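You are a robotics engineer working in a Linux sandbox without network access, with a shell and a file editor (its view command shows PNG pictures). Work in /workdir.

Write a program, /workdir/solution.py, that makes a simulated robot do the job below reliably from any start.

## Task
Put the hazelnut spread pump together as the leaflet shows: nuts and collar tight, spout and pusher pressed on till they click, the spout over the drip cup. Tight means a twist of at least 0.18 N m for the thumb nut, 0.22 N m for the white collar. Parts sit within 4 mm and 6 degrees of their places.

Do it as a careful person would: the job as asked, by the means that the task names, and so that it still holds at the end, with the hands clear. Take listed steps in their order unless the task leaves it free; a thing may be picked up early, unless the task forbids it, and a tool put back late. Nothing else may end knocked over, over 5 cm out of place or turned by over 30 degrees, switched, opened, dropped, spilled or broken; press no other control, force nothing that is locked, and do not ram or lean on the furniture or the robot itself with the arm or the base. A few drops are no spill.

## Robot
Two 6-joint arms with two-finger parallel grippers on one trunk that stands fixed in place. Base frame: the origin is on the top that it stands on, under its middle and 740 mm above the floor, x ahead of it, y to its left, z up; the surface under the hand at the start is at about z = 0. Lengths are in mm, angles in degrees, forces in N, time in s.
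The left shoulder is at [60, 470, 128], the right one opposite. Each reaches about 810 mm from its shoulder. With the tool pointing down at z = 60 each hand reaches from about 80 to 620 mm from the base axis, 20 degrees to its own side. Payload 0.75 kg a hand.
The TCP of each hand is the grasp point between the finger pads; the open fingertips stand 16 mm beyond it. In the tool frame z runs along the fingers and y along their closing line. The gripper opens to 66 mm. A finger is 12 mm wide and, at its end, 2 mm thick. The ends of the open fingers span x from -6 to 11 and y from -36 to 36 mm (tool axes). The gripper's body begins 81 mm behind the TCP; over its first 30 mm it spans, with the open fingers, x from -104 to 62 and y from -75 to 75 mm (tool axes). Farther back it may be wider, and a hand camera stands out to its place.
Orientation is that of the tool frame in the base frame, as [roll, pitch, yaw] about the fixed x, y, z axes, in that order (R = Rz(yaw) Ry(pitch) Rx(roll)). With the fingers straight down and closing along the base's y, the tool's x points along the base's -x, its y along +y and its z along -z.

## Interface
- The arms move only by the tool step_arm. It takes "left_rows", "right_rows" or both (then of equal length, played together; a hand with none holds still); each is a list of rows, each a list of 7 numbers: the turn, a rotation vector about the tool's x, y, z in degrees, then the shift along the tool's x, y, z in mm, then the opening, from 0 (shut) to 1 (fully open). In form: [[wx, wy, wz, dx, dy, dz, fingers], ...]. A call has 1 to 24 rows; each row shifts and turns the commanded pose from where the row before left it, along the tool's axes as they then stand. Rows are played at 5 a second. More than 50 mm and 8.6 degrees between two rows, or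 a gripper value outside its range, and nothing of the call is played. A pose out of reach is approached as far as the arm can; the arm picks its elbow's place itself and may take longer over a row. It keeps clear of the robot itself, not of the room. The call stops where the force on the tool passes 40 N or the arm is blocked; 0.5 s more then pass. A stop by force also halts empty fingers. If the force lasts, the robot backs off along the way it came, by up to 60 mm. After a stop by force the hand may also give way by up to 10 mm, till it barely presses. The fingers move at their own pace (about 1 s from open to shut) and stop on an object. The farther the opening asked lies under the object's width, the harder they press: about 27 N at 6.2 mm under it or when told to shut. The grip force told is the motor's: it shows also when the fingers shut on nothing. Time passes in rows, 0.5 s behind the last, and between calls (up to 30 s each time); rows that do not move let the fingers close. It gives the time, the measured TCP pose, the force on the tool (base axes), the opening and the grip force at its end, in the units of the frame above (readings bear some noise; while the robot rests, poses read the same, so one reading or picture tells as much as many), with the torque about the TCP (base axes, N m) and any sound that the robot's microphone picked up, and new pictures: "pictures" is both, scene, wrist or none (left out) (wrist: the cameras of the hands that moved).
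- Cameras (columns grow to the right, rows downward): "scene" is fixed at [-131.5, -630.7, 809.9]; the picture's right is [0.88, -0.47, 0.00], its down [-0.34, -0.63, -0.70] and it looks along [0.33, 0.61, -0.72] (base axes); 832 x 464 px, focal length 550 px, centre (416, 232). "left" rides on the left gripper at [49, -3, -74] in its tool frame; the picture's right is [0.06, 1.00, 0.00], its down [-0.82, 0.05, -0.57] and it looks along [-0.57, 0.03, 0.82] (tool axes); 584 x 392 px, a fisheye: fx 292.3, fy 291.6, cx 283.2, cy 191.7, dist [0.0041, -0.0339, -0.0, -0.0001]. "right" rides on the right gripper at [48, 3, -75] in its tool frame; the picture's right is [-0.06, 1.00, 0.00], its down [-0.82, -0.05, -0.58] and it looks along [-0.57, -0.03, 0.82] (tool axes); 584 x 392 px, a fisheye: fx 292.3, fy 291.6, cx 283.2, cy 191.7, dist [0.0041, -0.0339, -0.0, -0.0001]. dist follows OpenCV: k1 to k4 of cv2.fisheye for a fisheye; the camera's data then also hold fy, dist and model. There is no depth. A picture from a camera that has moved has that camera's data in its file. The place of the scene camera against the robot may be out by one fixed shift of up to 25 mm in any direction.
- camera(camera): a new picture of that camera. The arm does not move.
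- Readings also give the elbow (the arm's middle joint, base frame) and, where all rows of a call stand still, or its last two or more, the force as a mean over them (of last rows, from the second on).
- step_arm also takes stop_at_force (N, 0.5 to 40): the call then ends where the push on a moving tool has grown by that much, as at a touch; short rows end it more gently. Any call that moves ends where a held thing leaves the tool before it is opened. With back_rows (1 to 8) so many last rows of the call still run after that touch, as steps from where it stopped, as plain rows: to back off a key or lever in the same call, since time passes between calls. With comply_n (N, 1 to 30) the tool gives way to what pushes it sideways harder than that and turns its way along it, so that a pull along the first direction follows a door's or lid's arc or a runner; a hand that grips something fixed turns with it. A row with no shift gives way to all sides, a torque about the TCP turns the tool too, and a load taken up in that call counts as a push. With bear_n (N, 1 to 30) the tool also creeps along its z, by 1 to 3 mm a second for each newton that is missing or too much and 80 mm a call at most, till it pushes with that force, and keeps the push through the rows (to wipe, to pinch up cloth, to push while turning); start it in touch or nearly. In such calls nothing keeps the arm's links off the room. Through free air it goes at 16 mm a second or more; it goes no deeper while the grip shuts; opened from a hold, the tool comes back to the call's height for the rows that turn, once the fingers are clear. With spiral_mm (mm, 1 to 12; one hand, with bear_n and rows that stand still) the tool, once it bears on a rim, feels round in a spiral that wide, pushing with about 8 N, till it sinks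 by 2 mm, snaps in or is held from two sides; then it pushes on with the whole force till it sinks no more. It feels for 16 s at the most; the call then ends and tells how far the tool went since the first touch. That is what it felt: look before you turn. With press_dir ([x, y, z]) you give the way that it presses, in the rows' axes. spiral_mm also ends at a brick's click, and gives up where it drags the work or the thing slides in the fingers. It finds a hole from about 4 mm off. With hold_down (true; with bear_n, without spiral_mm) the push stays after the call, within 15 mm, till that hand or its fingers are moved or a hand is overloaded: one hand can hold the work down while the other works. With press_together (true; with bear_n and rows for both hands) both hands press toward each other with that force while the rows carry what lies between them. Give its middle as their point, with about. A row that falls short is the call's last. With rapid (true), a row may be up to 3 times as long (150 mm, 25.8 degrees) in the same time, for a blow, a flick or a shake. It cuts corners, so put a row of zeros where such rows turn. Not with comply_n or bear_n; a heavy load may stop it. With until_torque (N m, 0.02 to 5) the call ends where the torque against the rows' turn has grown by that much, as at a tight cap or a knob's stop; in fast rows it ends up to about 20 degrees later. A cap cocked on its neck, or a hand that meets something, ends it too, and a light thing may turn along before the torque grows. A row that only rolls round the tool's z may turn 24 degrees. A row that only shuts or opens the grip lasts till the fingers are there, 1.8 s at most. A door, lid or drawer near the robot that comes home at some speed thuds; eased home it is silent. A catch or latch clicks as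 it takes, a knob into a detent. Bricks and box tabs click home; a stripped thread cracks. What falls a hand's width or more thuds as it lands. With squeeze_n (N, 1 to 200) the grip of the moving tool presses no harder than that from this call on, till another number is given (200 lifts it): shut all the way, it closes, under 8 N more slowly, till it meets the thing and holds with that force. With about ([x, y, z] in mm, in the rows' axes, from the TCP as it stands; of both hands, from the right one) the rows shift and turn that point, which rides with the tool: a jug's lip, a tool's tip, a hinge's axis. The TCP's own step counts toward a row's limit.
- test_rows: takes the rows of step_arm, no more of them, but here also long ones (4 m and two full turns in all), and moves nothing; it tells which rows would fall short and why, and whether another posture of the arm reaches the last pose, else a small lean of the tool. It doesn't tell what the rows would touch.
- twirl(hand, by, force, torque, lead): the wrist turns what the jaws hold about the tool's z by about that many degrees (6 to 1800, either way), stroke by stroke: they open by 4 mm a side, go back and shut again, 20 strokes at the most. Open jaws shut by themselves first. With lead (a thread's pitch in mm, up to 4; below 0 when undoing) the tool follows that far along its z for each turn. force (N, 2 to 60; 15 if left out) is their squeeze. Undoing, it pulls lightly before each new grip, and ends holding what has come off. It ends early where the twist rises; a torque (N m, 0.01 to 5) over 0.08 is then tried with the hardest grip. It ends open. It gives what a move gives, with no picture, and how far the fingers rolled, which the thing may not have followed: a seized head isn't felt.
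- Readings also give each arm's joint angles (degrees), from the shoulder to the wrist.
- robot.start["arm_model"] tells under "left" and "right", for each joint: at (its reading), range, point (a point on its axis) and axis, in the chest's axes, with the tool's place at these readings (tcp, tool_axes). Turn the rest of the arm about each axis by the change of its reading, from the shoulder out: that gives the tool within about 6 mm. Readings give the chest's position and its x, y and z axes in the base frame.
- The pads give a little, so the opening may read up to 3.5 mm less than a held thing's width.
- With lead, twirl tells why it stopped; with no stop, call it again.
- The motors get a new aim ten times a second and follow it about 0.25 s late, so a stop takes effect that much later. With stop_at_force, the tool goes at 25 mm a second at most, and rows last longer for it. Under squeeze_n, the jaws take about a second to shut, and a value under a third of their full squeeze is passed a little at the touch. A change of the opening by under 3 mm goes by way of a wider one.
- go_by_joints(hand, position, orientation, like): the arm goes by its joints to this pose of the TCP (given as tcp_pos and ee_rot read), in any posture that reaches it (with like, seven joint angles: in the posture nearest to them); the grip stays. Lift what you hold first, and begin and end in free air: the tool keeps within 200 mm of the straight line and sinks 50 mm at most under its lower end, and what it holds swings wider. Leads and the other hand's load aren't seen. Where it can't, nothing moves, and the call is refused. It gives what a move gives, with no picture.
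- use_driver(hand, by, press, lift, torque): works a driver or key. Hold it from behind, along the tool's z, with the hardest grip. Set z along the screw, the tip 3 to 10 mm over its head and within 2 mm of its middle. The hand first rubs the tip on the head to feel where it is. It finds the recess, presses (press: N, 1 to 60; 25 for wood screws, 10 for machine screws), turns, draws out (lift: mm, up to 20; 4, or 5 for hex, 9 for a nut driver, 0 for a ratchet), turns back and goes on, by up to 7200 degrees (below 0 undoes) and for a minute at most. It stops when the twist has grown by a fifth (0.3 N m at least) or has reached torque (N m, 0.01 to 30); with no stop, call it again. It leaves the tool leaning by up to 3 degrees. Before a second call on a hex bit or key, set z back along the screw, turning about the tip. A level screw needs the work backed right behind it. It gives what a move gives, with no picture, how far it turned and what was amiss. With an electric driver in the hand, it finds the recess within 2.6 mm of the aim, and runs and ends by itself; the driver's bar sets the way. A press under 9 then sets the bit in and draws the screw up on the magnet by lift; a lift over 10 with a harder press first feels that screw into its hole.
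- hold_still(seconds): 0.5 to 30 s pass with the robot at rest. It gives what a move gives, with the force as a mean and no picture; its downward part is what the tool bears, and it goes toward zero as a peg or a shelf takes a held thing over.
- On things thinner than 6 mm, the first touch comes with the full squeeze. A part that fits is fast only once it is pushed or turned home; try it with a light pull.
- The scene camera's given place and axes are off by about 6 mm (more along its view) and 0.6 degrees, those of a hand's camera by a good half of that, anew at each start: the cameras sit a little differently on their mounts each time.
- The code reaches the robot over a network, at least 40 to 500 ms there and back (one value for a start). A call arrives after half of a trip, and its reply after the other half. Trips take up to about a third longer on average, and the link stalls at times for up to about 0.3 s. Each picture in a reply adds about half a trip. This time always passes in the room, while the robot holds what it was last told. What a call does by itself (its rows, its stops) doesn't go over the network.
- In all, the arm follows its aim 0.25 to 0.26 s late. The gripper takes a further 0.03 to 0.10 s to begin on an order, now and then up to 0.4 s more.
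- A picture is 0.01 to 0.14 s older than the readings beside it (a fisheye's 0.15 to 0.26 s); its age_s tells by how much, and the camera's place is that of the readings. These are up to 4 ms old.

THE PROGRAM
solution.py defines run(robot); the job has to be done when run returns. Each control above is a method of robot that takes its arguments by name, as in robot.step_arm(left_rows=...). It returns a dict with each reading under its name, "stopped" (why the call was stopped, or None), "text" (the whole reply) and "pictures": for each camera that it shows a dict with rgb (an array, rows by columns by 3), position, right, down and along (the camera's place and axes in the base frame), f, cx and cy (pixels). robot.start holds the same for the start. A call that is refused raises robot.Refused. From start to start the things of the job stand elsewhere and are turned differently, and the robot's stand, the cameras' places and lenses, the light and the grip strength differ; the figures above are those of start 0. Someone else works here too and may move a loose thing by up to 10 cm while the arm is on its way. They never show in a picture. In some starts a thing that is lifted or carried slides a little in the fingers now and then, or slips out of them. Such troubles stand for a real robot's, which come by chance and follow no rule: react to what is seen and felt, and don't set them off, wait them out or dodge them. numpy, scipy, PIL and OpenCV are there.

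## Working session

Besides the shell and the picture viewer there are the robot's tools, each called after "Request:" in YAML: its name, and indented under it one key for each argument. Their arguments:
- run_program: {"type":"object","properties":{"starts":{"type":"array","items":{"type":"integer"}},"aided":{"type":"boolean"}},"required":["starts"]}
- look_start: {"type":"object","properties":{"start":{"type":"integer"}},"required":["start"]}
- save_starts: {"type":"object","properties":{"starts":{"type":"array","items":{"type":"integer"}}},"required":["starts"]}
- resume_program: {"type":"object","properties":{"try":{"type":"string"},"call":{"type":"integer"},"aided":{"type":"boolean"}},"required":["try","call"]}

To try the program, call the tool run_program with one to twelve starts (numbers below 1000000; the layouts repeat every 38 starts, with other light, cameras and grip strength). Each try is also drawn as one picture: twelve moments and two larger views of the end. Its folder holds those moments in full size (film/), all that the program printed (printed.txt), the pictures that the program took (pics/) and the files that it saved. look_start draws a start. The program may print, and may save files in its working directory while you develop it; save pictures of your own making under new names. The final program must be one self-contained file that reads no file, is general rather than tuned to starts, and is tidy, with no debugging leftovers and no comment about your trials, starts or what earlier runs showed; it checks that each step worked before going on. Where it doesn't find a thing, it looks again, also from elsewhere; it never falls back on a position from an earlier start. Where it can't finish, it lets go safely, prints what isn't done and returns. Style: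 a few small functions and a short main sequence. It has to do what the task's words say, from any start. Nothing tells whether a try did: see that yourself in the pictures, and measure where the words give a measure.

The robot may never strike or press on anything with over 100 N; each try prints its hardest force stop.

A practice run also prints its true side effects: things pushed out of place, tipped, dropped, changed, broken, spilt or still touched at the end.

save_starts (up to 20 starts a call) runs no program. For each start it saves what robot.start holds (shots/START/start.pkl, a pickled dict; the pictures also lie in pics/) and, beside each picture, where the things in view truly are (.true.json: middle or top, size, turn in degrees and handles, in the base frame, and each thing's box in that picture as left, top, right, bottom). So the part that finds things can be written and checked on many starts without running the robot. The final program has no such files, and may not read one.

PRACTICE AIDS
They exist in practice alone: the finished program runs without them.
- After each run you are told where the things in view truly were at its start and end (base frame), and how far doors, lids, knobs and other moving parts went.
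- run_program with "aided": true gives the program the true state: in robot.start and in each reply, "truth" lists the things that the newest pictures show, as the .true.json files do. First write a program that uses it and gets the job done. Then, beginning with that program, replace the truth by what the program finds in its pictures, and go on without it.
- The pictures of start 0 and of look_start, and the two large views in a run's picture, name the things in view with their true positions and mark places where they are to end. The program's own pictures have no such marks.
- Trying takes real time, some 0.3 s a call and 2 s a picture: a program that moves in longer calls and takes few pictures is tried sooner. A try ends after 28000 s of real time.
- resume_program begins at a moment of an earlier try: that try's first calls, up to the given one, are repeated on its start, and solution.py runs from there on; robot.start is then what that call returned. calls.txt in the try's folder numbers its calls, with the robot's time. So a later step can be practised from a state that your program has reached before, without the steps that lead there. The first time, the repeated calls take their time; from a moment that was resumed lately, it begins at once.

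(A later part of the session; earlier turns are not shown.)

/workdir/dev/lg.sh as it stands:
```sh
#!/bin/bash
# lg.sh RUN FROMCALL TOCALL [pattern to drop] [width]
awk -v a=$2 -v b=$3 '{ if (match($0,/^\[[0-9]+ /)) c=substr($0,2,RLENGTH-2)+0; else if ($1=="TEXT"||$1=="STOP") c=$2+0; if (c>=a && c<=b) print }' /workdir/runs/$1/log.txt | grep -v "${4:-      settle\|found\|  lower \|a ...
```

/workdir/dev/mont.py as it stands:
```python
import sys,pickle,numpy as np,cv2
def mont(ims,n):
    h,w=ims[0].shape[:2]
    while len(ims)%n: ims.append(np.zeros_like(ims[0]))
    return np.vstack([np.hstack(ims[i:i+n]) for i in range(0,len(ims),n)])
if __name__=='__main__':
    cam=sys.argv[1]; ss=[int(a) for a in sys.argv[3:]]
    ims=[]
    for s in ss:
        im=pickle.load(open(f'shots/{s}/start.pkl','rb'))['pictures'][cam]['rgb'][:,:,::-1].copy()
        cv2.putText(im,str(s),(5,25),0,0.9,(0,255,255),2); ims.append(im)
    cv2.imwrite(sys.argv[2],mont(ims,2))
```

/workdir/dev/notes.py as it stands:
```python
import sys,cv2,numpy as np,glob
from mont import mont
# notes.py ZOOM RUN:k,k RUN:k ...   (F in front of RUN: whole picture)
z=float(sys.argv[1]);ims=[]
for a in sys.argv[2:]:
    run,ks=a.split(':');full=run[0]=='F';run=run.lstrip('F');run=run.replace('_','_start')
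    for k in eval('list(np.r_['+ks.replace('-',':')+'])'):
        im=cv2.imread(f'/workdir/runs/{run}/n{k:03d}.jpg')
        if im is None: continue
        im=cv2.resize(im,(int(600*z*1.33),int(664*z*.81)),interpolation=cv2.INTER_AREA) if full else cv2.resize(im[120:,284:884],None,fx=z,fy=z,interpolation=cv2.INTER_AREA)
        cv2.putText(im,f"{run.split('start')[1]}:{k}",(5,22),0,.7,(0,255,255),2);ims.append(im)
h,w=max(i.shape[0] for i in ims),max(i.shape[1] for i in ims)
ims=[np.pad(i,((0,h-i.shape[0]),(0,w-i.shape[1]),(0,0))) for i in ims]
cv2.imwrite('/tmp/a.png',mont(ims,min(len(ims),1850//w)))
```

Request:
run_program:
  starts: [166,167,168,169,170,172,173,174,175,176,178,180]
  aided: true

```text
start 166: the program ran to its end; ended at 1398 s after 973 calls; force stops 0; side effects: none; picture: runs/036_start166/film.png
truly, at the start (base frame, mm): pump housing middle [314.0, 10.0, 64.0], turned -85.0 degrees; yellow liner middle [499.0, 103.0, 47.0], turned -171.0 degrees; pump cover middle [312.0, 186.0, 12.0], turned 4.0 degrees; white barrel middle [118.0, -109.0, 61.0], turned -79.0 degrees; valve ball middle [442.0, -368.0, 35.0], turned -90.0 degrees; return spring middle [505.0, -192.0, 35.0], turned -177.0 degrees; blue piston middle [532.0, -19.0, 46.0], turned 84.0 degrees; red portion ring middle [273.0, -279.0, 8.0], turned -5.0 degrees; drip cup middle [502.0, 317.0, 9.0], turned 17.0 degrees; thumb nut middle [195.0, 416.0, 8.0], turned -74.0 degrees; thumb nut middle [160.0, 117.0, 8.0], turned 78.0 degrees; white collar middle [348.0, -326.0, 14.0], turned -26.0 degrees; steel spout middle [345.0, -185.0, 18.0], turned -26.0 degrees; brown pusher middle [564.0, -215.0, 11.0], turned 56.0 degrees; draining block middle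 [443.0, -275.0, 14.0], turned -90.0 degrees; pump leaflet middle [689.0, 265.0, 133.0], turned -90.0 degrees
truly, at the end (base frame, mm): pump housing middle [315.0, 10.0, 64.0], turned -85.0 degrees; yellow liner middle [351.0, 12.0, 60.0], turned 150.0 degrees; pump cover middle [352.0, 13.0, 119.0], turned 95.0 degrees; white barrel middle [352.0, 13.0, 84.0], turned -105.0 degrees; blue piston middle [468.0, -38.0, 10.0], turned 107.0 degrees; red portion ring middle [273.0, -279.0, 8.0], turned -5.0 degrees; drip cup middle [251.0, 4.0, 16.0], turned -85.0 degrees; thumb nut middle [346.0, 85.0, 121.0], turned -95.0 degrees; thumb nut middle [357.0, -59.0, 121.0], turned 32.0 degrees; white collar middle [348.0, -326.0, 14.0], turned -26.0 degrees; steel spout middle [345.0, -185.0, 18.0], turned -26.0 degrees; brown pusher middle [564.0, -215.0, 11.0], turned 56.0 degrees; draining block middle [443.0, -275.0, 14.0], turned -90.0 degrees
Trouble: no hand can take the piston to its place
Trouble: no hand can take the piston to its place
Trouble: no hand can take the piston to its place
Trouble: no hand can take the piston to its place
drip 84 | line 55 | cove 54 | thum 173 | thum 176 | barr 187 | ball 40 | spri 169 | pist FAIL 360 | sim 1398 real 2150 cpu 81 rss 317

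start 167: the program ran to its end; ended at 2392 s after 1614 calls; force stops 0; side effects: none; picture: runs/036_start167/film.png
truly, at the start (base frame, mm): pump housing middle [340.0, 109.0, 64.0], turned -89.0 degrees; yellow liner middle [464.0, 469.0, 47.0], turned -4.0 degrees; pump cover middle [208.0, 304.0, 12.0], turned -165.0 degrees; white barrel middle [362.0, -227.0, 61.0], turned -28.0 degrees; valve ball middle [482.0, -277.0, 35.0], turned -100.0 degrees; return spring middle [361.0, -72.0, 35.0], turned 14.0 degrees; blue piston middle [271.0, -98.0, 46.0], turned -152.0 degrees; red portion ring middle [399.0, -16.0, 8.0], turned 56.0 degrees; drip cup middle [267.0, 554.0, 9.0], turned -45.0 degrees; thumb nut middle [462.0, 277.0, 8.0], turned -126.0 degrees; thumb nut middle [357.0, 320.0, 8.0], turned 145.0 degrees; white collar middle [113.0, -50.0, 14.0], turned 50.0 degrees; steel spout middle [521.0, 50.0, 18.0], turned 55.0 degrees; brown pusher middle [112.0, -296.0, 11.0], turned -34.0 degrees; draining block middle [499.0, -185.0, 14.0], turned -100.0 degrees
truly, at the end (base frame, mm): pump housing middle [340.0, 109.0, 64.0], turned -89.0 degrees; yellow liner middle [377.0, 111.0, 60.0], turned -37.0 degrees; pump cover middle [378.0, 109.0, 119.0], turned -89.0 degrees; blue piston middle [377.0, 109.0, 145.0], turned 88.0 degrees; red portion ring middle [360.0, -5.0, 11.0], turned 77.0 degrees; drip cup middle [276.0, 108.0, 16.0], turned -89.0 degrees; thumb nut middle [375.0, 182.0, 121.0], turned -106.0 degrees; thumb nut middle [379.0, 38.0, 121.0], turned 104.0 degrees; white collar middle [378.0, 109.0, 135.0], turned 50.0 degrees; steel spout middle [328.0, 107.0, 195.0], turned -88.0 degrees; brown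 pusher middle [375.0, 109.0, 213.0], turned 58.0 degrees
Trouble: the barrel does not sit in the fingers
Trouble: no hand can take the portion ring to its place
Trouble: no hand can take the portion ring to its place
Trouble: no hand can take the portion ring to its place
Trouble: no hand can take the portion ring to its place
drip 82 | line 60 | cove 54 | thum 193 | thum 166 | barr 367 | ball 52 | spri 187 | pist 232 | coll 124 | port FAIL 383 | spou 278 | push 104 | sim 2392 real 3430 cpu 129 rss 317

start 168: the program ran to its end; ended at 2051 s after 1315 calls; force stops 0; side effects: none; picture: runs/036_start168/film.png
truly, at the start (base frame, mm): pump housing middle [373.0, 64.0, 64.0], turned 89.0 degrees; yellow liner middle [345.0, 291.0, 47.0], turned 62.0 degrees; pump cover middle [57.0, 224.0, 12.0], turned -89.0 degrees; white barrel middle [291.0, -369.0, 61.0], turned -20.0 degrees; valve ball middle [349.0, -258.0, 35.0], turned -89.0 degrees; return spring middle [425.0, -136.0, 35.0], turned 152.0 degrees; blue piston middle [281.0, -300.0, 46.0], turned -102.0 degrees; red portion ring middle [260.0, -81.0, 8.0], turned 41.0 degrees; drip cup middle [425.0, 463.0, 9.0], turned 116.0 degrees; thumb nut middle [216.0, 431.0, 8.0], turned 159.0 degrees; thumb nut middle [205.0, 539.0, 8.0], turned 113.0 degrees; white collar middle [77.0, -258.0, 14.0], turned 32.0 degrees; steel spout middle [192.0, 163.0, 18.0], turned -49.0 degrees; brown pusher middle [191.0, -192.0, 11.0], turned -162.0 degrees; draining block middle [347.0, -165.0, 14.0], turned -89.0 degrees; pump leaflet middle [589.0, 365.0, 133.0], turned -90.0 degrees
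truly, at the end (base frame, mm): pump housing middle [372.0, 63.0, 64.0], turned 89.0 degrees; yellow liner middle [336.0, 64.0, 60.0], turned 41.0 degrees; pump cover middle [336.0, 64.0, 119.0], turned -91.0 degrees; red portion ring middle [337.0, 64.0, 157.0], turned 59.0 degrees; drip cup middle [436.0, 62.0, 18.0], turned 88.0 degrees; thumb nut middle [337.0, 136.0, 121.0], turned 61.0 degrees; thumb nut middle [334.0, -8.0, 121.0], turned -94.0 degrees; white collar middle [336.0, 64.0, 135.0], turned -112.0 degrees; steel spout middle [386.0, 63.0, 194.0], turned 88.0 degrees; brown pusher middle [339.0, 64.0, 213.0], turned -144.0 degrees; draining block middle [347.0, -166.0, 14.0], turned -89.0 degrees; pump leaflet middle [589.0, 365.0, 133.0], turned -90.0 degrees
drip 95 | line 62 | cove 62 | thum 188 | thum 209 | barr 204 | ball 48 | spri 199 | pist 241 | coll 154 | port 198 | spou 216 | push 71 | sim 2051 real 2928 cpu 89 rss 317

start 169: the program ran to its end; ended at 2602 s after 1673 calls; force stops 0; side effects: none; picture: runs/036_start169/film.png
truly, at the start (base frame, mm): pump housing middle [326.0, -70.0, 64.0], turned -90.0 degrees; yellow liner middle [411.0, 96.0, 47.0], turned -94.0 degrees; pump cover middle [162.0, 155.0, 12.0], turned -56.0 degrees; white barrel middle [308.0, -251.0, 61.0], turned -106.0 degrees; valve ball middle [502.0, -338.0, 35.0], turned -101.0 degrees; return spring middle [608.0, -454.0, 35.0], turned 82.0 degrees; blue piston middle [303.0, -418.0, 46.0], turned 6.0 degrees; red portion ring middle [635.0, -397.0, 8.0], turned 113.0 degrees; drip cup middle [327.0, 207.0, 9.0], turned 57.0 degrees; thumb nut middle [381.0, 338.0, 8.0], turned -21.0 degrees; thumb nut middle [482.0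, 324.0, 8.0], turned 106.0 degrees; white collar middle [159.0, -343.0, 14.0], turned 39.0 degrees; steel spout middle [412.0, -248.0, 18.0], turned 15.0 degrees; brown pusher middle [399.0, -369.0, 11.0], turned -100.0 degrees; draining block middle [520.0, -246.0, 14.0], turned -101.0 degrees; pump leaflet middle [661.0, 225.0, 133.0], turned -92.0 degrees
truly, at the end (base frame, mm): pump housing middle [326.0, -70.0, 64.0], turned -90.0 degrees; yellow liner middle [363.0, -72.0, 60.0], turned -78.0 degrees; pump cover middle [363.0, -71.0, 119.0], turned -90.0 degrees; red portion ring middle [362.0, -71.0, 157.0], turned -139.0 degrees; drip cup middle [260.0, -70.0, 16.0], turned 89.0 degrees; thumb nut middle [363.0, 2.0, 121.0], turned -100.0 degrees; thumb nut middle [362.0, -142.0, 121.0], turned -37.0 degrees; white collar middle [363.0, -71.0, 135.0], turned -101.0 degrees; steel spout middle [314.0, -70.0, 195.0], turned -91.0 degrees; brown pusher middle [362.0, -71.0, 213.0], turned -66.0 degrees
Trouble: the hand meets something
Trouble: the liner is not where it was
Trouble: the piston is not where it was
drip 97 | line 327 | cove 65 | thum 254 | thum 223 | barr 277 | ball 53 | spri 192 | pist 387 | coll 142 | port 190 | spou 203 | push 92 | sim 2602 real 3730 cpu 108 rss 317

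start 170: the program ran to its end; ended at 2414 s after 1458 calls; force stops 0; side effects: none; picture: runs/036_start170/film.png
truly, at the start (base frame, mm): pump housing middle [366.0, 54.0, 64.0], turned -92.0 degrees; yellow liner middle [413.0, 245.0, 47.0], turned 84.0 degrees; pump cover middle [247.0, 424.0, 12.0], turned -46.0 degrees; white barrel middle [639.0, -165.0, 61.0], turned 162.0 degrees; valve ball middle [426.0, -296.0, 35.0], turned -95.0 degrees; return spring middle [541.0, 68.0, 35.0], turned -36.0 degrees; blue piston middle [308.0, -273.0, 46.0], turned -44.0 degrees; red portion ring middle [524.0, -37.0, 8.0], turned -32.0 degrees; drip cup middle [488.0, 407.0, 9.0], turned 0.0 degrees; thumb nut middle [499.0, 213.0, 8.0], turned 113.0 degrees; thumb nut middle [228.0, 184.0, 8.0], turned 155.0 degrees; white collar middle [212.0, 42.0, 14.0], turned -7.0 degrees; steel spout middle [307.0, -165.0, 18.0], turned -149.0 degrees; brown pusher middle [216.0, -260.0, 11.0], turned 138.0 degrees; draining block middle [434.0, -203.0, 14.0], turned -95.0 degrees; pump leaflet middle [676.0, 350.0, 133.0], turned -90.0 degrees
truly, at the end (base frame, mm): pump housing middle [369.0, 56.0, 64.0], turned -93.0 degrees; yellow liner middle [405.0, 54.0, 60.0], turned 26.0 degrees; pump cover middle [406.0, 53.0, 119.0], turned -94.0 degrees; red portion ring middle [405.0, 54.0, 157.0], turned -40.0 degrees; drip cup middle [305.0, 59.0, 16.0], turned -93.0 degrees; thumb nut middle [410.0, 126.0, 121.0], turned 127.0 degrees; thumb nut middle [401.0, -18.0, 121.0], turned 101.0 degrees; white collar middle [406.0, 53.0, 135.0], turned 1.0 degrees; steel spout middle [356.0, 57.0, 195.0], turned -94.0 degrees; brown pusher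 middle [404.0, 53.0, 213.0], turned 36.0 degrees; draining block middle [434.0, -203.0, 14.0], turned -95.0 degrees
drip 92 | line 66 | cove 73 | thum 213 | thum 214 | barr 240 | ball 53 | spri 208 | pist 268 | coll 144 | port 261 | spou 375 | push 101 | sim 2414 real 3455 cpu 103 rss 317

start 172: the program ran to its end; ended at 2692 s after 1493 calls; force stops 0; side effects: none; picture: runs/036_start172/film.png
truly, at the start (base frame, mm): pump housing middle [262.0, 13.0, 64.0], turned -91.0 degrees; yellow liner middle [439.0, 221.0, 47.0], turned -170.0 degrees; pump cover middle [209.0, 255.0, 12.0], turned -43.0 degrees; white barrel middle [235.0, -131.0, 61.0], turned 151.0 degrees; valve ball middle [429.0, -302.0, 35.0], turned -89.0 degrees; return spring middle [487.0, 46.0, 35.0], turned 143.0 degrees; blue piston middle [392.0, -363.0, 46.0], turned -85.0 degrees; red portion ring middle [317.0, -229.0, 8.0], turned -35.0 degrees; drip cup middle [300.0, 433.0, 9.0], turned 36.0 degrees; thumb nut middle [194.0, 416.0, 8.0], turned 31.0 degrees; thumb nut middle [346.0, 203.0, 8.0], turned 136.0 degrees; white collar middle [26.0, -293.0, 14.0], turned -60.0 degrees; steel spout middle [278.0, -299.0, 18.0], turned -66.0 degrees; brown pusher middle [84.0, -53.0, 11.0], turned 59.0 degrees; draining block middle [428.0, -209.0, 14.0], turned -89.0 degrees; pump leaflet middle [617.0, 388.0, 133.0], turned -91.0 degrees
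truly, at the end (base frame, mm): pump housing middle [262.0, 13.0, 64.0], turned -91.0 degrees; yellow liner middle [299.0, 13.0, 60.0], turned 140.0 degrees; pump cover middle [299.0, 12.0, 119.0], turned 89.0 degrees; red portion ring middle [299.0, 12.0, 157.0], turned 56.0 degrees; drip cup middle [198.0, 14.0, 16.0], turned -91.0 degrees; thumb nut middle [300.0, 85.0, 121.0], turned 116.0 degrees; thumb nut middle [298.0, -59.0, 121.0], turned 89.0 degrees; white collar middle [299.0, 12.0, 135.0], turned 20.0 degrees; steel spout middle [250.0, 13.0, 195.0], turned -92.0 degrees; brown pusher middle [298.0, 12.0, 213.0], turned 8.0 degrees; draining block middle [427.0, -209.0, 14.0], turned -89.0 degrees
Trouble: stopped in row 4 (left hand): the held thing left the tool; the commanded pose is now the measured one
Trouble: the spout is not where it was
drip 99 | line 106 | cove 72 | thum 224 | thum 258 | barr 386 | ball 52 | spri 217 | pist 276 | coll 165 | port 221 | spou 412 | push 88 | sim 2692 real 3693 cpu 101 rss 317

start 173: the program ran to its end; ended at 2968 s after 1578 calls; force stops 0; side effects: none; picture: runs/036_start173/film.png
truly, at the start (base frame, mm): pump housing middle [270.0, 86.0, 64.0], turned -83.0 degrees; yellow liner middle [8.0, 251.0, 47.0], turned 156.0 degrees; pump cover middle [385.0, 318.0, 12.0], turned 22.0 degrees; white barrel middle [460.0, -250.0, 61.0], turned -3.0 degrees; valve ball middle [373.0, -296.0, 35.0], turned -95.0 degrees; return spring middle [160.0, -122.0, 35.0], turned 89.0 degrees; blue piston middle [473.0, -34.0, 46.0], turned 72.0 degrees; red portion ring middle [137.0, -181.0, 8.0], turned -10.0 degrees; drip cup middle [187.0, 538.0, 9.0], turned 173.0 degrees; thumb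 nut middle [143.0, 219.0, 8.0], turned -120.0 degrees; thumb nut middle [415.0, 436.0, 8.0], turned -73.0 degrees; white collar middle [486.0, 40.0, 14.0], turned 57.0 degrees; steel spout middle [278.0, -140.0, 18.0], turned -168.0 degrees; brown pusher middle [257.0, -249.0, 11.0], turned 74.0 degrees; draining block middle [381.0, -203.0, 14.0], turned -95.0 degrees; pump leaflet middle [621.0, 313.0, 133.0], turned -86.0 degrees
truly, at the end (base frame, mm): pump housing middle [270.0, 86.0, 64.0], turned -83.0 degrees; yellow liner middle [306.0, 89.0, 60.0], turned -157.0 degrees; pump cover middle [306.0, 90.0, 119.0], turned 97.0 degrees; red portion ring middle [305.0, 90.0, 157.0], turned 0.0 degrees; drip cup middle [204.0, 79.0, 16.0], turned 96.0 degrees; thumb nut middle [298.0, 162.0, 121.0], turned -130.0 degrees; thumb nut middle [315.0, 18.0, 121.0], turned -152.0 degrees; white collar middle [306.0, 90.0, 135.0], turned 34.0 degrees; steel spout middle [257.0, 84.0, 195.0], turned -84.0 degrees; brown pusher middle [305.0, 90.0, 213.0], turned 111.0 degrees; draining block middle [381.0, -203.0, 14.0], turned -95.0 degrees
Trouble: the drip cup does not sit in the fingers
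Trouble: the drip cup cannot be put down
Trouble: the drip cup does not sit in the fingers
drip 530 | line 81 | cove 71 | thum 213 | thum 216 | barr 307 | ball 64 | spri 232 | pist 341 | coll 155 | port 229 | spou 310 | push 101 | sim 2968 real 3767 cpu 120 rss 317

start 174: the program ran to its end; ended at 2170 s after 1357 calls; force stops 0; side effects: none; picture: runs/036_start174/film.png
truly, at the start (base frame, mm): pump housing middle [367.0, -38.0, 64.0], turned 89.0 degrees; yellow liner middle [442.0, 137.0, 47.0], turned -97.0 degrees; pump cover middle [249.0, 243.0, 12.0], turned 172.0 degrees; white barrel middle [544.0, -65.0, 61.0], turned 174.0 degrees; valve ball middle [480.0, -401.0, 35.0], turned -92.0 degrees; return spring middle [559.0, -123.0, 35.0], turned 67.0 degrees; blue piston middle [411.0, -208.0, 46.0], turned -20.0 degrees; red portion ring middle [338.0, -232.0, 8.0], turned -129.0 degrees; drip cup middle [439.0, 411.0, 9.0], turned 116.0 degrees; thumb nut middle [210.0, 349.0, 8.0], turned -139.0 degrees; thumb nut middle [405.0, 262.0, 8.0], turned -156.0 degrees; white collar middle [213.0, -371.0, 14.0], turned -68.0 degrees; steel spout middle [216.0, -78.0, 18.0], turned -167.0 degrees; brown pusher middle [159.0, -257.0, 11.0], turned 108.0 degrees; draining block middle [483.0, -309.0, 14.0], turned -92.0 degrees; pump leaflet middle [642.0, 251.0, 133.0], turned -90.0 degrees
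truly, at the end (base frame, mm): pump housing middle [367.0, -38.0, 64.0], turned 89.0 degrees; yellow liner middle [330.0, -39.0, 60.0], turned -113.0 degrees; pump cover middle [330.0, -39.0, 119.0], turned -91.0 degrees; blue piston middle [330.0, -39.0, 145.0], turned 47.0 degrees; red portion ring middle [330.0, -39.0, 157.0], turned -60.0 degrees; drip cup middle [433.0, -38.0, 16.0], turned 90.0 degrees; thumb nut middle [329.0, -110.0, 121.0], turned -61.0 degrees; thumb nut middle [331.0, 34.0, 121.0], turned 136.0 degrees; white collar middle [330.0, -39.0, 135.0], turned -75.0 degrees; steel spout middle [379.0, -39.0, 195.0], turned 90.0 degrees; brown pusher middle [331.0, -39.0, 213.0], turned 78.0 degrees; draining block middle [483.0, -308.0, 14.0], turned -92.0 degrees
drip 97 | line 73 | cove 69 | thum 197 | thum 223 | barr 196 | ball 48 | spri 210 | pist 291 | coll 181 | port 199 | spou 217 | push 61 | sim 2170 real 3137 cpu 94 rss 317

start 175: the program ran to its end; ended at 2210 s after 1466 calls; force stops 0; side effects: none; picture: runs/036_start175/film.png
truly, at the start (base frame, mm): pump housing middle [183.0, -42.0, 64.0], turned 14.0 degrees; yellow liner middle [383.0, 119.0, 47.0], turned 11.0 degrees; pump cover middle [83.0, 225.0, 12.0], turned 82.0 degrees; white barrel middle [292.0, -452.0, 61.0], turned -128.0 degrees; valve ball middle [355.0, -356.0, 35.0], turned -90.0 degrees; return spring middle [354.0, -95.0, 35.0], turned 47.0 degrees; blue piston middle [531.0, -52.0, 46.0], turned 141.0 degrees; red portion ring middle [86.0, -241.0, 8.0], turned -119.0 degrees; drip cup middle [375.0, 406.0, 9.0], turned 156.0 degrees; thumb nut middle [229.0, 194.0, 8.0], turned -140.0 degrees; thumb nut middle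 [302.0, 206.0, 8.0], turned -170.0 degrees; white collar middle [173.0, -267.0, 14.0], turned 89.0 degrees; steel spout middle [553.0, -230.0, 18.0], turned 166.0 degrees; brown pusher middle [198.0, -347.0, 11.0], turned 133.0 degrees; draining block middle [355.0, -263.0, 14.0], turned -90.0 degrees; pump leaflet middle [576.0, 228.0, 133.0], turned -93.0 degrees
truly, at the end (base frame, mm): pump housing middle [183.0, -42.0, 64.0], turned 14.0 degrees; yellow liner middle [173.0, -7.0, 60.0], turned 16.0 degrees; pump cover middle [174.0, -7.0, 119.0], turned 14.0 degrees; blue piston middle [175.0, -8.0, 145.0], turned 104.0 degrees; red portion ring middle [174.0, -8.0, 157.0], turned 176.0 degrees; drip cup middle [199.0, -105.0, 16.0], turned -167.0 degrees; thumb nut middle [104.0, -24.0, 121.0], turned 162.0 degrees; thumb nut middle [244.0, 11.0, 121.0], turned 140.0 degrees; white collar middle [174.0, -7.0, 135.0], turned -157.0 degrees; steel spout middle [187.0, -57.0, 194.0], turned 14.0 degrees; brown pusher middle [175.0, -11.0, 213.0], turned -149.0 degrees; draining block middle [355.0, -263.0, 14.0], turned -90.0 degrees
Trouble: the collar is not where it was
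drip 130 | line 72 | cove 60 | thum 180 | thum 172 | barr 191 | ball 45 | spri 232 | pist 231 | coll 240 | port 188 | spou 277 | push 96 | sim 2210 real 3116 cpu 114 rss 317

start 176: the program ran to its end; ended at 2615 s after 1412 calls; force stops 0; side effects: none; picture: runs/036_start176/film.png
truly, at the start (base frame, mm): pump housing middle [343.0, 87.0, 64.0], turned -90.0 degrees; yellow liner middle [440.0, 277.0, 47.0], turned -102.0 degrees; pump cover middle [246.0, 328.0, 12.0], turned 81.0 degrees; white barrel middle [274.0, -369.0, 61.0], turned 141.0 degrees; valve ball middle [430.0, -225.0, 35.0], turned -63.0 degrees; return spring middle [163.0, 35.0, 35.0], turned 12.0 degrees; blue piston middle [269.0, -111.0, 46.0], turned 15.0 degrees; red portion ring middle [360.0, -321.0, 8.0], turned 131.0 degrees; drip cup middle [493.0, 418.0, 9.0], turned 163.0 degrees; thumb nut middle [401.0, 416.0, 8.0], turned -17.0 degrees; thumb nut middle [550.0, 228.0, 8.0], turned -90.0 degrees; white collar middle [524.0, 40.0, 14.0], turned -6.0 degrees; steel spout middle [580.0, -360.0, 18.0], turned 81.0 degrees; brown pusher middle [210.0, -216.0, 11.0], turned 166.0 degrees; draining block middle [388.0, -142.0, 14.0], turned -63.0 degrees; pump leaflet middle [680.0, 275.0, 133.0], turned -89.0 degrees
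truly, at the end (base frame, mm): pump housing middle [342.0, 87.0, 64.0], turned -90.0 degrees; yellow liner middle [379.0, 87.0, 60.0], turned -115.0 degrees; pump cover middle [380.0, 86.0, 119.0], turned 90.0 degrees; red portion ring middle [379.0, 86.0, 157.0], turned -106.0 degrees; drip cup middle [278.0, 85.0, 16.0], turned 90.0 degrees; thumb nut middle [380.0, 15.0, 121.0], turned -88.0 degrees; thumb nut middle [379.0, 159.0, 121.0], turned -133.0 degrees; white collar middle [380.0, 86.0, 135.0], turned 25.0 degrees; steel spout middle [329.0, 88.0, 194.0], turned -92.0 degrees; brown pusher middle [377.0, 86.0, 213.0], turned -164.0 degrees
drip 99 | line 121 | cove 74 | thum 213 | thum 189 | barr 350 | ball 68 | spri 233 | pist 353 | coll 162 | port 249 | spou 305 | push 78 | sim 2615 real 3386 cpu 99 rss 317

start 178: the program ran to its end; ended at 2053 s after 1320 calls; force stops 0; side effects: none; picture: runs/036_start178/film.png
truly, at the start (base frame, mm): pump housing middle [317.0, 30.0, 64.0], turned -100.0 degrees; yellow liner middle [433.0, 235.0, 47.0], turned 65.0 degrees; pump cover middle [221.0, 299.0, 12.0], turned -159.0 degrees; white barrel middle [298.0, -399.0, 61.0], turned -11.0 degrees; valve ball middle [389.0, -308.0, 35.0], turned -92.0 degrees; return spring middle [474.0, -130.0, 35.0], turned -55.0 degrees; blue piston middle [276.0, -328.0, 46.0], turned -65.0 degrees; red portion ring middle [75.0, -98.0, 8.0], turned -108.0 degrees; drip cup middle [388.0, 505.0, 9.0], turned 85.0 degrees; thumb nut middle [241.0, 491.0, 8.0], turned -165.0 degrees; thumb nut middle [410.0, 371.0, 8.0], turned 112.0 degrees; white collar middle [243.0, -140.0, 14.0], turned -44.0 degrees; steel spout middle [260.0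, -221.0, 18.0], turned -77.0 degrees; brown pusher middle [563.0, -81.0, 11.0], turned -65.0 degrees; draining block middle [392.0, -215.0, 14.0], turned -92.0 degrees; pump leaflet middle [620.0, 292.0, 133.0], turned -87.0 degrees
truly, at the end (base frame, mm): pump housing middle [317.0, 30.0, 64.0], turned -100.0 degrees; yellow liner middle [352.0, 23.0, 60.0], turned 19.0 degrees; pump cover middle [354.0, 22.0, 119.0], turned -100.0 degrees; red portion ring middle [354.0, 22.0, 157.0], turned -74.0 degrees; drip cup middle [254.0, 41.0, 16.0], turned -100.0 degrees; thumb nut middle [366.0, 94.0, 121.0], turned 147.0 degrees; thumb nut middle [341.0, -48.0, 121.0], turned 33.0 degrees; white collar middle [354.0, 22.0, 135.0], turned -54.0 degrees; steel spout middle [305.0, 31.0, 195.0], turned -100.0 degrees; brown pusher middle [352.0, 22.0, 213.0], turned -45.0 degrees; draining block middle [392.0, -216.0, 14.0], turned -92.0 degrees
drip 91 | line 57 | cove 57 | thum 190 | thum 185 | barr 199 | ball 50 | spri 186 | pist 290 | coll 144 | port 206 | spou 219 | push 77 | sim 2053 real 2960 cpu 88 rss 317

start 180: the program ran to its end; ended at 2619 s after 1497 calls; force stops 0; side effects: none; picture: runs/036_start180/film.png
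truly, at the start (base frame, mm): pump housing middle [443.0, -31.0, 64.0], turned 173.0 degrees; yellow liner middle [477.0, 188.0, 47.0], turned -99.0 degrees; pump cover middle [313.0, 208.0, 12.0], turned -81.0 degrees; white barrel middle [282.0, -143.0, 61.0], turned 114.0 degrees; valve ball middle [471.0, -408.0, 35.0], turned -102.0 degrees; return spring middle [167.0, -316.0, 35.0], turned 75.0 degrees; blue piston middle [356.0, -429.0, 46.0], turned -103.0 degrees; red portion ring middle [203.0, -177.0, 8.0], turned 70.0 degrees; drip cup middle [138.0, 292.0, 9.0], turned 138.0 degrees; thumb nut middle [88.0, 44.0, 8.0], turned 157.0 degrees; thumb nut middle [379.0, 366.0, 8.0], turned -173.0 degrees; white collar middle [194.0, 27.0, 14.0], turned -167.0 degrees; steel spout middle [332.0, -251.0, 18.0], turned 76.0 degrees; brown pusher middle [281.0, -347.0, 11.0], turned 34.0 degrees; draining block middle [491.0, -317.0, 14.0], turned -102.0 degrees; pump leaflet middle [673.0, 254.0, 133.0], turned -94.0 degrees
truly, at the end (base frame, mm): pump housing middle [443.0, -30.0, 64.0], turned 174.0 degrees; yellow liner middle [440.0, -68.0, 60.0], turned -109.0 degrees; pump cover middle [440.0, -67.0, 119.0], turned -6.0 degrees; blue piston middle [440.0, -67.0, 145.0], turned 27.0 degrees; red portion ring middle [440.0, -67.0, 157.0], turned 57.0 degrees; drip cup middle [450.0, 34.0, 16.0], turned 175.0 degrees; thumb nut middle [511.0, -74.0, 121.0], turned -9.0 degrees; thumb nut middle [368.0, -60.0, 121.0], turned 135.0 degrees; white collar middle [440.0, -67.0, 135.0], turned 146.0 degrees; steel spout middle [445.0, -18.0, 195.0], turned 173.0 degrees; brown pusher middle [440.0, -66.0, 213.0], turned 58.0 degrees; draining block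 middle [491.0, -313.0, 14.0], turned -102.0 degrees
Trouble: stopped in row 11 (right hand): the held thing left the tool; the commanded pose is now the measured one
drip 101 | line 74 | cove 83 | thum 214 | thum 392 | barr 291 | ball 54 | spri 219 | pist 310 | coll 144 | port 227 | spou 333 | push 67 | sim 2618 real 3497 cpu 110 rss 317
```

```bash
cd /workdir/dev; ./lg.sh 036_start168 60 115 "      settle\|found\|allow a\|stops so" 230 | head -24; echo; ./lg.sh 036_start173 60 330 "      settle\|found\|allow a\|stops so\|  ask\|pump\|view" 220 | head -50
```

```text
[66 131] <1> pump 0.45 [0.2 -0. 0. 1. 1. 1.6] | mine-true [-5.2 -2.4 1.] t0.2/0
[66 131] <2> pump 0.45 [0.2 -0. 0. 1. 1. 1.6] | mine-true [-5.2 -2.4 1.] t0.2/0
[70 139] <3> on table 0.36 [1.1 1.1 -0.] | mine-true [-1.1 -1.3 -0.1] t0.0/0
[73 145] settled 3 0.72 -0.36 [0.2 -0.2 0.2]
[74 145] <4> on table 0.31 [0.2 0.7 0.8] | mine-true [-0.9 -0.6 0.7] t0.0/0
[74 145] settled 0 0.57 -1.15 [0.1 -0.2 0.9]
[77 148] <5> load [0.23, 0.44, 0.46] 2.1 SLIP [-0.8 -2.4 0.2 0.2 1.3 1.5] | mine-true [-0.9 -1.1 0.2] t3.0/3
[81 156] <6> load [0.41, 0.5, 0.49] 2.1 kept [-0.2 -0. -0.2 -0.1 0.1 0.] | mine [-0.1 -106. 54.2] t1.2 true [0.2 -103. 55.] t2 y1 [45.0, 65.0]
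[81 156] <7> over 0.39 [-0. 0. 0. -0.1 0.5 0.] | mine [-0.1 -106.6 54.1] t1.2 true [0.2 -103. 55.] t2 y1 [45.0, 65.0]
[89 167] settled 8 0.9 0.26 [0.2 -0.5 -0.2]
[89 167] lower 7.26 push -3.69 [-0.9 0.] [0.2 -0.5 -0.2] [0.1 0.5 0.7 0.1 0. 0.2] | mine [0. -101. 23.2] t0.3 true [0. -97. 24.] t3 y0 [13.0, 35.0]
[90 168] lower 5.76 push -2.21 [-0.4 -0.2] [0.2 -0.4 -0.1] [0.1 0.5 0.4 0.1 0.3 0.2] | mine [-0.2 -101.5 21.7] t0.3 true [0.1 -98. 23.] t3 y0 [12.0, 34.0]
[91 170] lower 3.72 push -1.8 [-0. -0.3] [0.3 -0.5 -0.1] [0.1 0.6 0.3 0.2 0.4 0.2] | mine [-0.3 -101.9 19.6] t0.3 true [-0.9 -98. 21.] t3 y0 [10.0, 32.0]
[92 171] lower 2.68 push -0.67 [1. -0.9] [0.3 -0.7 0.] [0.1 0.6 -0.1 0.2 0.5 0.1] | mine [-0.8 -102.9 18.6] t0.5 true [-0.9 -99. 20.] t2 y0 [9.0, 30.0]
[93 172] lower 2.09 push 0.67 [1.2 -1.3] [0.5 -0.8 0.2] [0. 0.4 -0.2 0.2 0.6 -0.1] | mine [-1.2 -103.1 18.] t0.7 true [-1.9 -100. 20.] t2 y0 [9.0, 30.0]
[94 173] lower 1.33 push 3.22 [1.7 -1.2] [0.4 -0.8 0.1] [0. 0.4 -0.5 0.1 1. 0.1] | mine [-1.1 -103.6 17.2] t0.7 true [-1.9 -100. 19.] t2 y0 [9.0, 29.0]
[94 173] feel 0 3 [-1.7 1.2 -0.]
[96 182] lower 0.15 push 5.6 [1.4 0.3] [0.5 -0.6 0.6] [-0.2 0.2 0.1 0.3 0. -0.6] | mine [0.5 -103.3 16.1] t0.8 true [0.1 -100. 18.] t4 y0 [7.0, 29.0]
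[97 183] lower 0.1 push 9.96 [1.7 -0.] [0.6 -0.8 0.5] [-0.2 0.1 0. 0.3 0.2 -0.5] | mine [0.1 -103.6 16.] t0.9 true [0.1 -100. 18.] t4 y0 [7.0, 29.0]
[98 183] <8> load [0.25, 0.49, 0.47] 2.2 SLIP [-0. -1.6 0.6 1.8 0.1 -1.] | mine [0.3 -101.8 17.4] t2.4 true [0.1 -100. 18.] t4 y0 [7.0, 29.0]
[102 188] <9> pump 0.42 [-0.2 0. 0. 0.1 -0.5 -1.1] drip:0.46 | mine [1.2 -101.5 15.9] t1.2 true [0.1 -100. 18.] t4 y0 [7.0, 29.0]
saved step0.pkl at call 102
[102 188] == liner 1.09 left (([24.3, 2.8, 114.6, -0.4, 62.8, -3.6]), 374.2) (([50.6, 28.8, 73.2, -0.4, 78.2, 1.6]), 518.5) lean 0.0
[102 188] view 25 0

[71 162] <3> on table 0.39 [-1.1 0.2 -0.5] | mine-true [-1.4 -0.9 -0.6] t0.0/0
[74 168] settled 3 0.21 1.37 [0.5 0.4 -0.1]
[75 168] <4> on table 0.37 [-0.1 -0. -0.1] | mine-true [-1.5 -0.9 -0.7] t0.0/0
[75 168] settled 0 0.26 1.49 [0.4 0.4 -0.4]
[78 173] <5> load [0.06, 0.08, 0.1] 4.6 kept [0. -0. -0.2 0. 0.1 0.] | mine-true [-5.9 -4.4 8.4] t1.9/43
[78 173] TROUBLE the drip cup does not sit in the fingers
[83 182] <6> load [0.06, 0.16, 0.16] 2.0 kept [-0. 0. 0. -0. 0. -0.] | mine-true [-4.3 -2.4 5.] t3.5/42
[84 185] TROUBLE the drip cup cannot be put down
[89 195] <7> load [0.1, 0.37, 0.47] 1.8 kept [-0.1 0. -0.2 0. -0.1 -0.] | mine-true [-3.1 -1.7 3.9] t3.9/18
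[92 201] settled 3 0.73 0.91 [0.2 0.5 0.1]
[92 201] lower 8.91 push 6.38 [0.5 -0.6] [0.2 0.5 0.1] [0.1 -0.4 -0.1 0.1 0.2 -0.2] | mine-true [-2.3 -1.9 2.2] t0.5/10
[92 201] lower 8.91 push 6.38 [0.5 -0.6] [0.2 0.5 0.1] [0.1 -0.4 -0.1 0.1 0.2 -0.2] | mine-true [-2.3 -1.9 2.2] t0.5/10
[92 201] lower 8.91 push 6.38 [0.5 -0.6] [0.2 0.5 0.1] [0.1 -0.4 -0.1 0.1 0.2 -0.2] | mine-true [-2.3 -1.9 2.2] t0.5/10
[158 317] == drip cup 6.48 left (([-22.8, -4.1, 143.5, -11.8, 61.7, 160.5]), 246.9) (([71.2, 9.5, 123.3, 12. , 23.2, -21.8]), 340.2) lean 24.0
[170 351] <10> on table 0.41 [-1. 0.1 -0.7] | mine-true [-1.8 -1.7 -0.8] t0.0/0
[173 358] settled 3 0.28 1.24 [0.4 0.4 0.2]
[174 358] <11> on table 0.35 [0. 0.1 0.1] | mine-true [-1.8 -1.6 -0.7] t0.0/0
[174 358] settled 0 0.18 1.19 [0.4 0.4 0.2]
[177 362] <12> load [0.06, 0.19, 0.19] 2.0 kept [0. -0. -0.2 0. -0. 0.] | mine-true [-4.1 -2.6 2.9] t2.0/38
[177 362] TROUBLE the drip cup does not sit in the fingers
[182 372] <13> load [0.08, 0.18, 0.17] 2.2 kept [-0. 0. 0.1 -0. 0. -0.] | mine-true [-3.9 -2.4 3.3] t3.6/38
[185 378] settled 3 0.85 1.16 [0. 0.3 -0.3]
[185 378] lower 9.16 push 6.22 [0.4 -0.8] [0. 0.3 -0.3] [0.1 -0.5 -0.2 -0. -0.4 0.2] | mine-true [-3.4 -2.4 0.4] t0.3/15
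[185 378] lower 9.16 push 6.22 [0.4 -0.8] [0. 0.3 -0.3] [0.1 -0.5 -0.2 -0. -0.4 0.2] | mine-true [-3.4 -2.4 0.4] t0.3/15
[185 378] lower 9.16 push 6.22 [0.4 -0.8] [0. 0.3 -0.3] [0.1 -0.5 -0.2 -0. -0.4 0.2] | mine-true [-3.4 -2.4 0.4] t0.3/15
[252 498] == ferry drip cup 6.79 left [125. -25. 0.] 1.0 lean -24.0
[256 515] <14> on table 0.56 [1. 1.3 -0.2] | mine-true [0.4 0.1 -0.3] t0.0/0
[258 520] settled 2 0.69 1.69 [0. -0.7 -0.2]
[259 520] <15> on table 0.43 [0. -0. -0.1] | mine-true [0.4 0.1 -0.4] t0.0/0
[259 520] settled 0 0.64 1.81 [0.1 -0.7 -0.3]
[262 524] <16> load [0.28, 0.32, 0.35] 1.8 kept [-0.3 0. -0.3 0. -0. 0.] | mine-true [-4. -0.3 2.2] t1.9/36
[267 536] <17> load [0.17, 0.26, 0.28] 1.7 kept [-0.2 0. -0.2 0. -0.2 0.] | mine-true [-5.1 0.1 1.5] t2.4/36
[273 548] settled 6 1.74 -0.38 [0.4 0.3 -0.3]
[273 548] lower 7.62 push 5.95 [1. 1.4] [0.4 0.3 -0.3] [-0.9 -0.8 0.4 -0.2 -0.6 0.1] | mine-true [-3. 0.5 -0.5] t0.4/15
[274 550] lower 5.44 push 8.1 [0.3 1.7] [0.1 0.5 -0.] [-0.9 -0.8 0.2 -0.2 -0.1 0.] | mine-true [-2.6 -0.3 -0.7] t0.5/11
[274 550] lower 5.44 push 8.1 [0.3 1.7] [0.1 0.5 -0.] [-0.9 -0.8 0.2 -0.2 -0.1 0.] | mine-true [-2.6 -0.3 -0.7] t0.5/11
[274 550] lower 5.44 push 8.1 [0.3 1.7] [0.1 0.5 -0.] [-0.9 -0.8 0.2 -0.2 -0.1 0.] | mine-true [-2.6 -0.3 -0.7] t0.5/11
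[277 555] == drip cup 2.04 right (([75.2, 23.5, 98.6, 5.7, 50.9, -16.4]), 437.4) (([75.4, 39.8, 68.2, -4.8, 70.1, 71.3]), 531.8) lean 8.0
[292 588] <20> on table 0.52 [2.7 2.3 0.1] | mine-true [-0.3 0.3 0.] t0.0/0
[295 595] settled 3 0.17 0.46 [0.3 -0.2 0.2]
[296 595] <21> on table 0.33 [0.1 -1.2 0.5] | mine-true [-0.2 -0.9 0.5] t0.0/0
[296 595] settled 0 1.04 -0.02 [0.3 -0.2 0.2]
[299 600] <22> load [0.27, 0.51, 0.55] 1.9 SLIP [0.1 -3. -0.5 -2. 0.1 4.6] | mine-true [-1.4 1.5 -2.5] t3.3/3
[303 608] <23> load [0.47, 0.5, 0.49] 1.9 kept [-0.2 0.1 -0.2 -0.2 -0.1 -0.1] | mine [-2.7 -101.2 64.6] t2.7 true [-2.1 -103.2 68.] t2 y-180 [57.0, 78.0]
[303 608] <24> over 0.55 [-0. -0. 0. 0.1 -0. 0.] | mine [-2.8 -101.1 64.6] t2.7 true [-2.1 -103.2 68.] t2 y-180 [57.0, 78.0]
[306 615] settled 3 0.6 -2.35 [-0.4 0. 0.1]
[306 615] lower 4.65 push -1.6 [-0.4 -0.5] [-0.4 0. 0.1] [-0.1 0.5 0.4 0. 0.2 0.] | mine [0.5 -102.4 20.5] t0.6 true [0.9 -103.6 24.] t4 y179 [12.0, 36.0]
[307 616] lower 4.74 push -0.56 [0. 1.] [-0.7 -0. 0.1] [-0.1 0.4 0.1 0.1 0.3 0.] | mine [-0.9 -101.9 20.6] t0.9 true [-0.1 -103.5 24.] t3 y179 [12.0, 35.0]
[308 618] lower 3.42 push 0.38 [0.1 1.4] [-0.8 -0.1 0.1] [-0. 0.3 0.1 0.1 0.2 0.1] | mine [-1.3 -101.7 19.3] t1.0 true [-0.1 -103.5 23.] t3 y179 [11.0, 34.0]
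[309 619] lower 1.22 push 0.35 [-0. 1.3] [-0.8 -0.1 0.1] [-0. 0.2 0.1 0.1 0.2 0.] | mine [-1.2 -101.9 17.1] t1.0 true [-0.1 -103.5 20.] t3 y179 [9.0, 32.0]
```

```bash
cd /workdir/dev; for s in 167 169 172 175 180; do echo == $s; grep -B5 "TROUBLE" ../runs/036_start$s/log.txt | grep -v "^--" | awk '{b[NR%6]=$0} /TROUBLE/ && !/TEST DROP/ && !/no hand/ {for(i=NR-3;i<=NR;i++) print b[i%6]}' | sed 's/  */ /g' | cut -c1-170; done
```

```text
== 167
[498 775] settle 0 [-0.8 -0.4 1.4] [ 0.2 -0.5 0.2] [ 0.1 0.2 0.1 0.2 0.4 -0.3] -0.47
[498 775] settled 0 0.93 1.42 [ 0.2 -0.5 0.2]
[501 778] <60> load [0.13, 0.15, 0.28] 30.1 kept [-0. 0.2 0.5 -0.1 0.2 -0. ] | mine-true [ -1.3 3.1 -15. ] t87.2/71
[501 778] TROUBLE the barrel does not sit in the fingers
== 169
[126 224] settle 3 [2.4 0.2 8.7] [ 0.1 -1.2 -0.2] [-0.3 -0.6 0.2 -0.7 -0.2 -0.3] 9.38
[127 225] settle 4 [ 2. -0.1 9. ] [ 0.4 -1. -0.4] [-0.5 -1.1 -0.1 -0.7 -0.1 -0.3] 3.58
[128 227] settle 5 [ 2. -0.1 8.9] [ 0.4 -1. -0.4] [-0.6 -1.5 -0.2 -0.8 -0.1 -0.1] 12.56
[128 227] TROUBLE the hand meets something
[206 348] <18> pump 0.65 [-0. -0. -0. 0.1 0.1 1.2] drip:0.68 | mine [ -1.6 -101.7 16.6] t0.5 true [ -0. -103. 16.] t0 y179 [7.0, 25.0]
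[206 348] <19> pump 0.65 [-0. -0. -0. 0.1 0.1 1.2] drip:0.62 | mine [ -1.6 -101.7 16.6] t0.5 true [ -0. -103. 16.] t0 y179 [7.0, 25.0]
[210 353] <20> on table 0.07 [ 8.6 10. 0. ] | mine-true [ -1. -47.6 -0.5] t0.0/0
[210 353] TROUBLE the liner is not where it was
[1107 1754] <121> pump 0.67 [-0.3 0. 0.1 -0.9 0.5 -0.2] line:0.02 cove:0.65 barr:0.70 drip:0.52 thum:0.64 thum:0.61 spri:0.00 ball:0.00 
[1107 1754] <122> pump 0.67 [-0.3 0. 0.1 -0.9 0.5 -0.2] line:0.00 cove:0.70 barr:0.75 drip:0.59 thum:0.63 thum:0.72 spri:0.00 ball:0.00 
[1111 1760] <123> on table 0.03 [ 8.5 4.1 -0. ] | mine-true [-283.5 501.1 35.7] t0.0/95
[1111 1760] TROUBLE the piston is not where it was
== 172
[554 1044] <65> load [0.53, 0.53, 0.53] 40.1 kept [ 0.1 -0.2 -0.2 0. 0. 0.1] | mine [123.9 -60.1 120.1] t0.2 true [124.4 -59.8 119. ] t0 y-106 [58.0, 180.0]
 TEXT 555 step_arm ['heard: thud']
 STOP 555 stopped in row 4 (left hand): the held thing left the tool; the commanded pose is now the measured one
[555 1047] TROUBLE stopped in row 4 (left hand): the held thing left the tool; the commanded pose is now the measured one
[1303 2349] settle 1 [ 0. -0.3 7.3] [ 0.1 -0.9 0.2] [-0.1 -0.3 0. 0.4 0.5 -0.3] 1.26
[1303 2349] settled 1 0.31 7.34 [ 0.1 -0.9 0.2]
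[1304 2349] <149> on table 0.18 [-4.3 9.6 -0. ] | mine-true [-7.2 10.6 8.5] t0.0/90
[1304 2349] TROUBLE the spout is not where it was
== 175
[930 1408] <118> pump 0.65 [-0.1 0. -0.1 0.4 0.4 -0. ] line:0.00 cove:0.69 barr:0.69 drip:0.51 thum:0.64 thum:0.63 pist:0.68 spri:0.00 ball:0.00 
[930 1408] <119> pump 0.65 [-0.1 0. -0.1 0.4 0.4 -0. ] line:0.00 cove:0.61 barr:0.72 drip:0.45 thum:0.61 thum:0.61 pist:0.66 spri:0.00 ball:0.00 
[934 1415] <120> on table 0.03 [-6.7 -8.9 0. ] | mine-true [31.8 67.2 0. ] t0.0/0
[934 1415] TROUBLE the collar is not where it was
== 180
[423 792] settle 1 [ 0.2 0.6 -1.7] [-2.2 0.4 -0.1] [ 0.3 1.7 -0.1 -0.3 -0.1 -0.1] -2.5
[423 792] settled 1 0.65 -1.73 [-2.2 0.4 -0.1]
 STOP 425 stopped in row 11 (right hand): the held thing left the tool; the commanded pose is now the measured one
[425 798] TROUBLE stopped in row 11 (right hand): the held thing left the tool; the commanded pose is now the measured one
```

```bash
cd /workdir/dev; python3 notes.py .75 036_173:4,5,11,12,15,16,21,22
```

```text
(no output)
```

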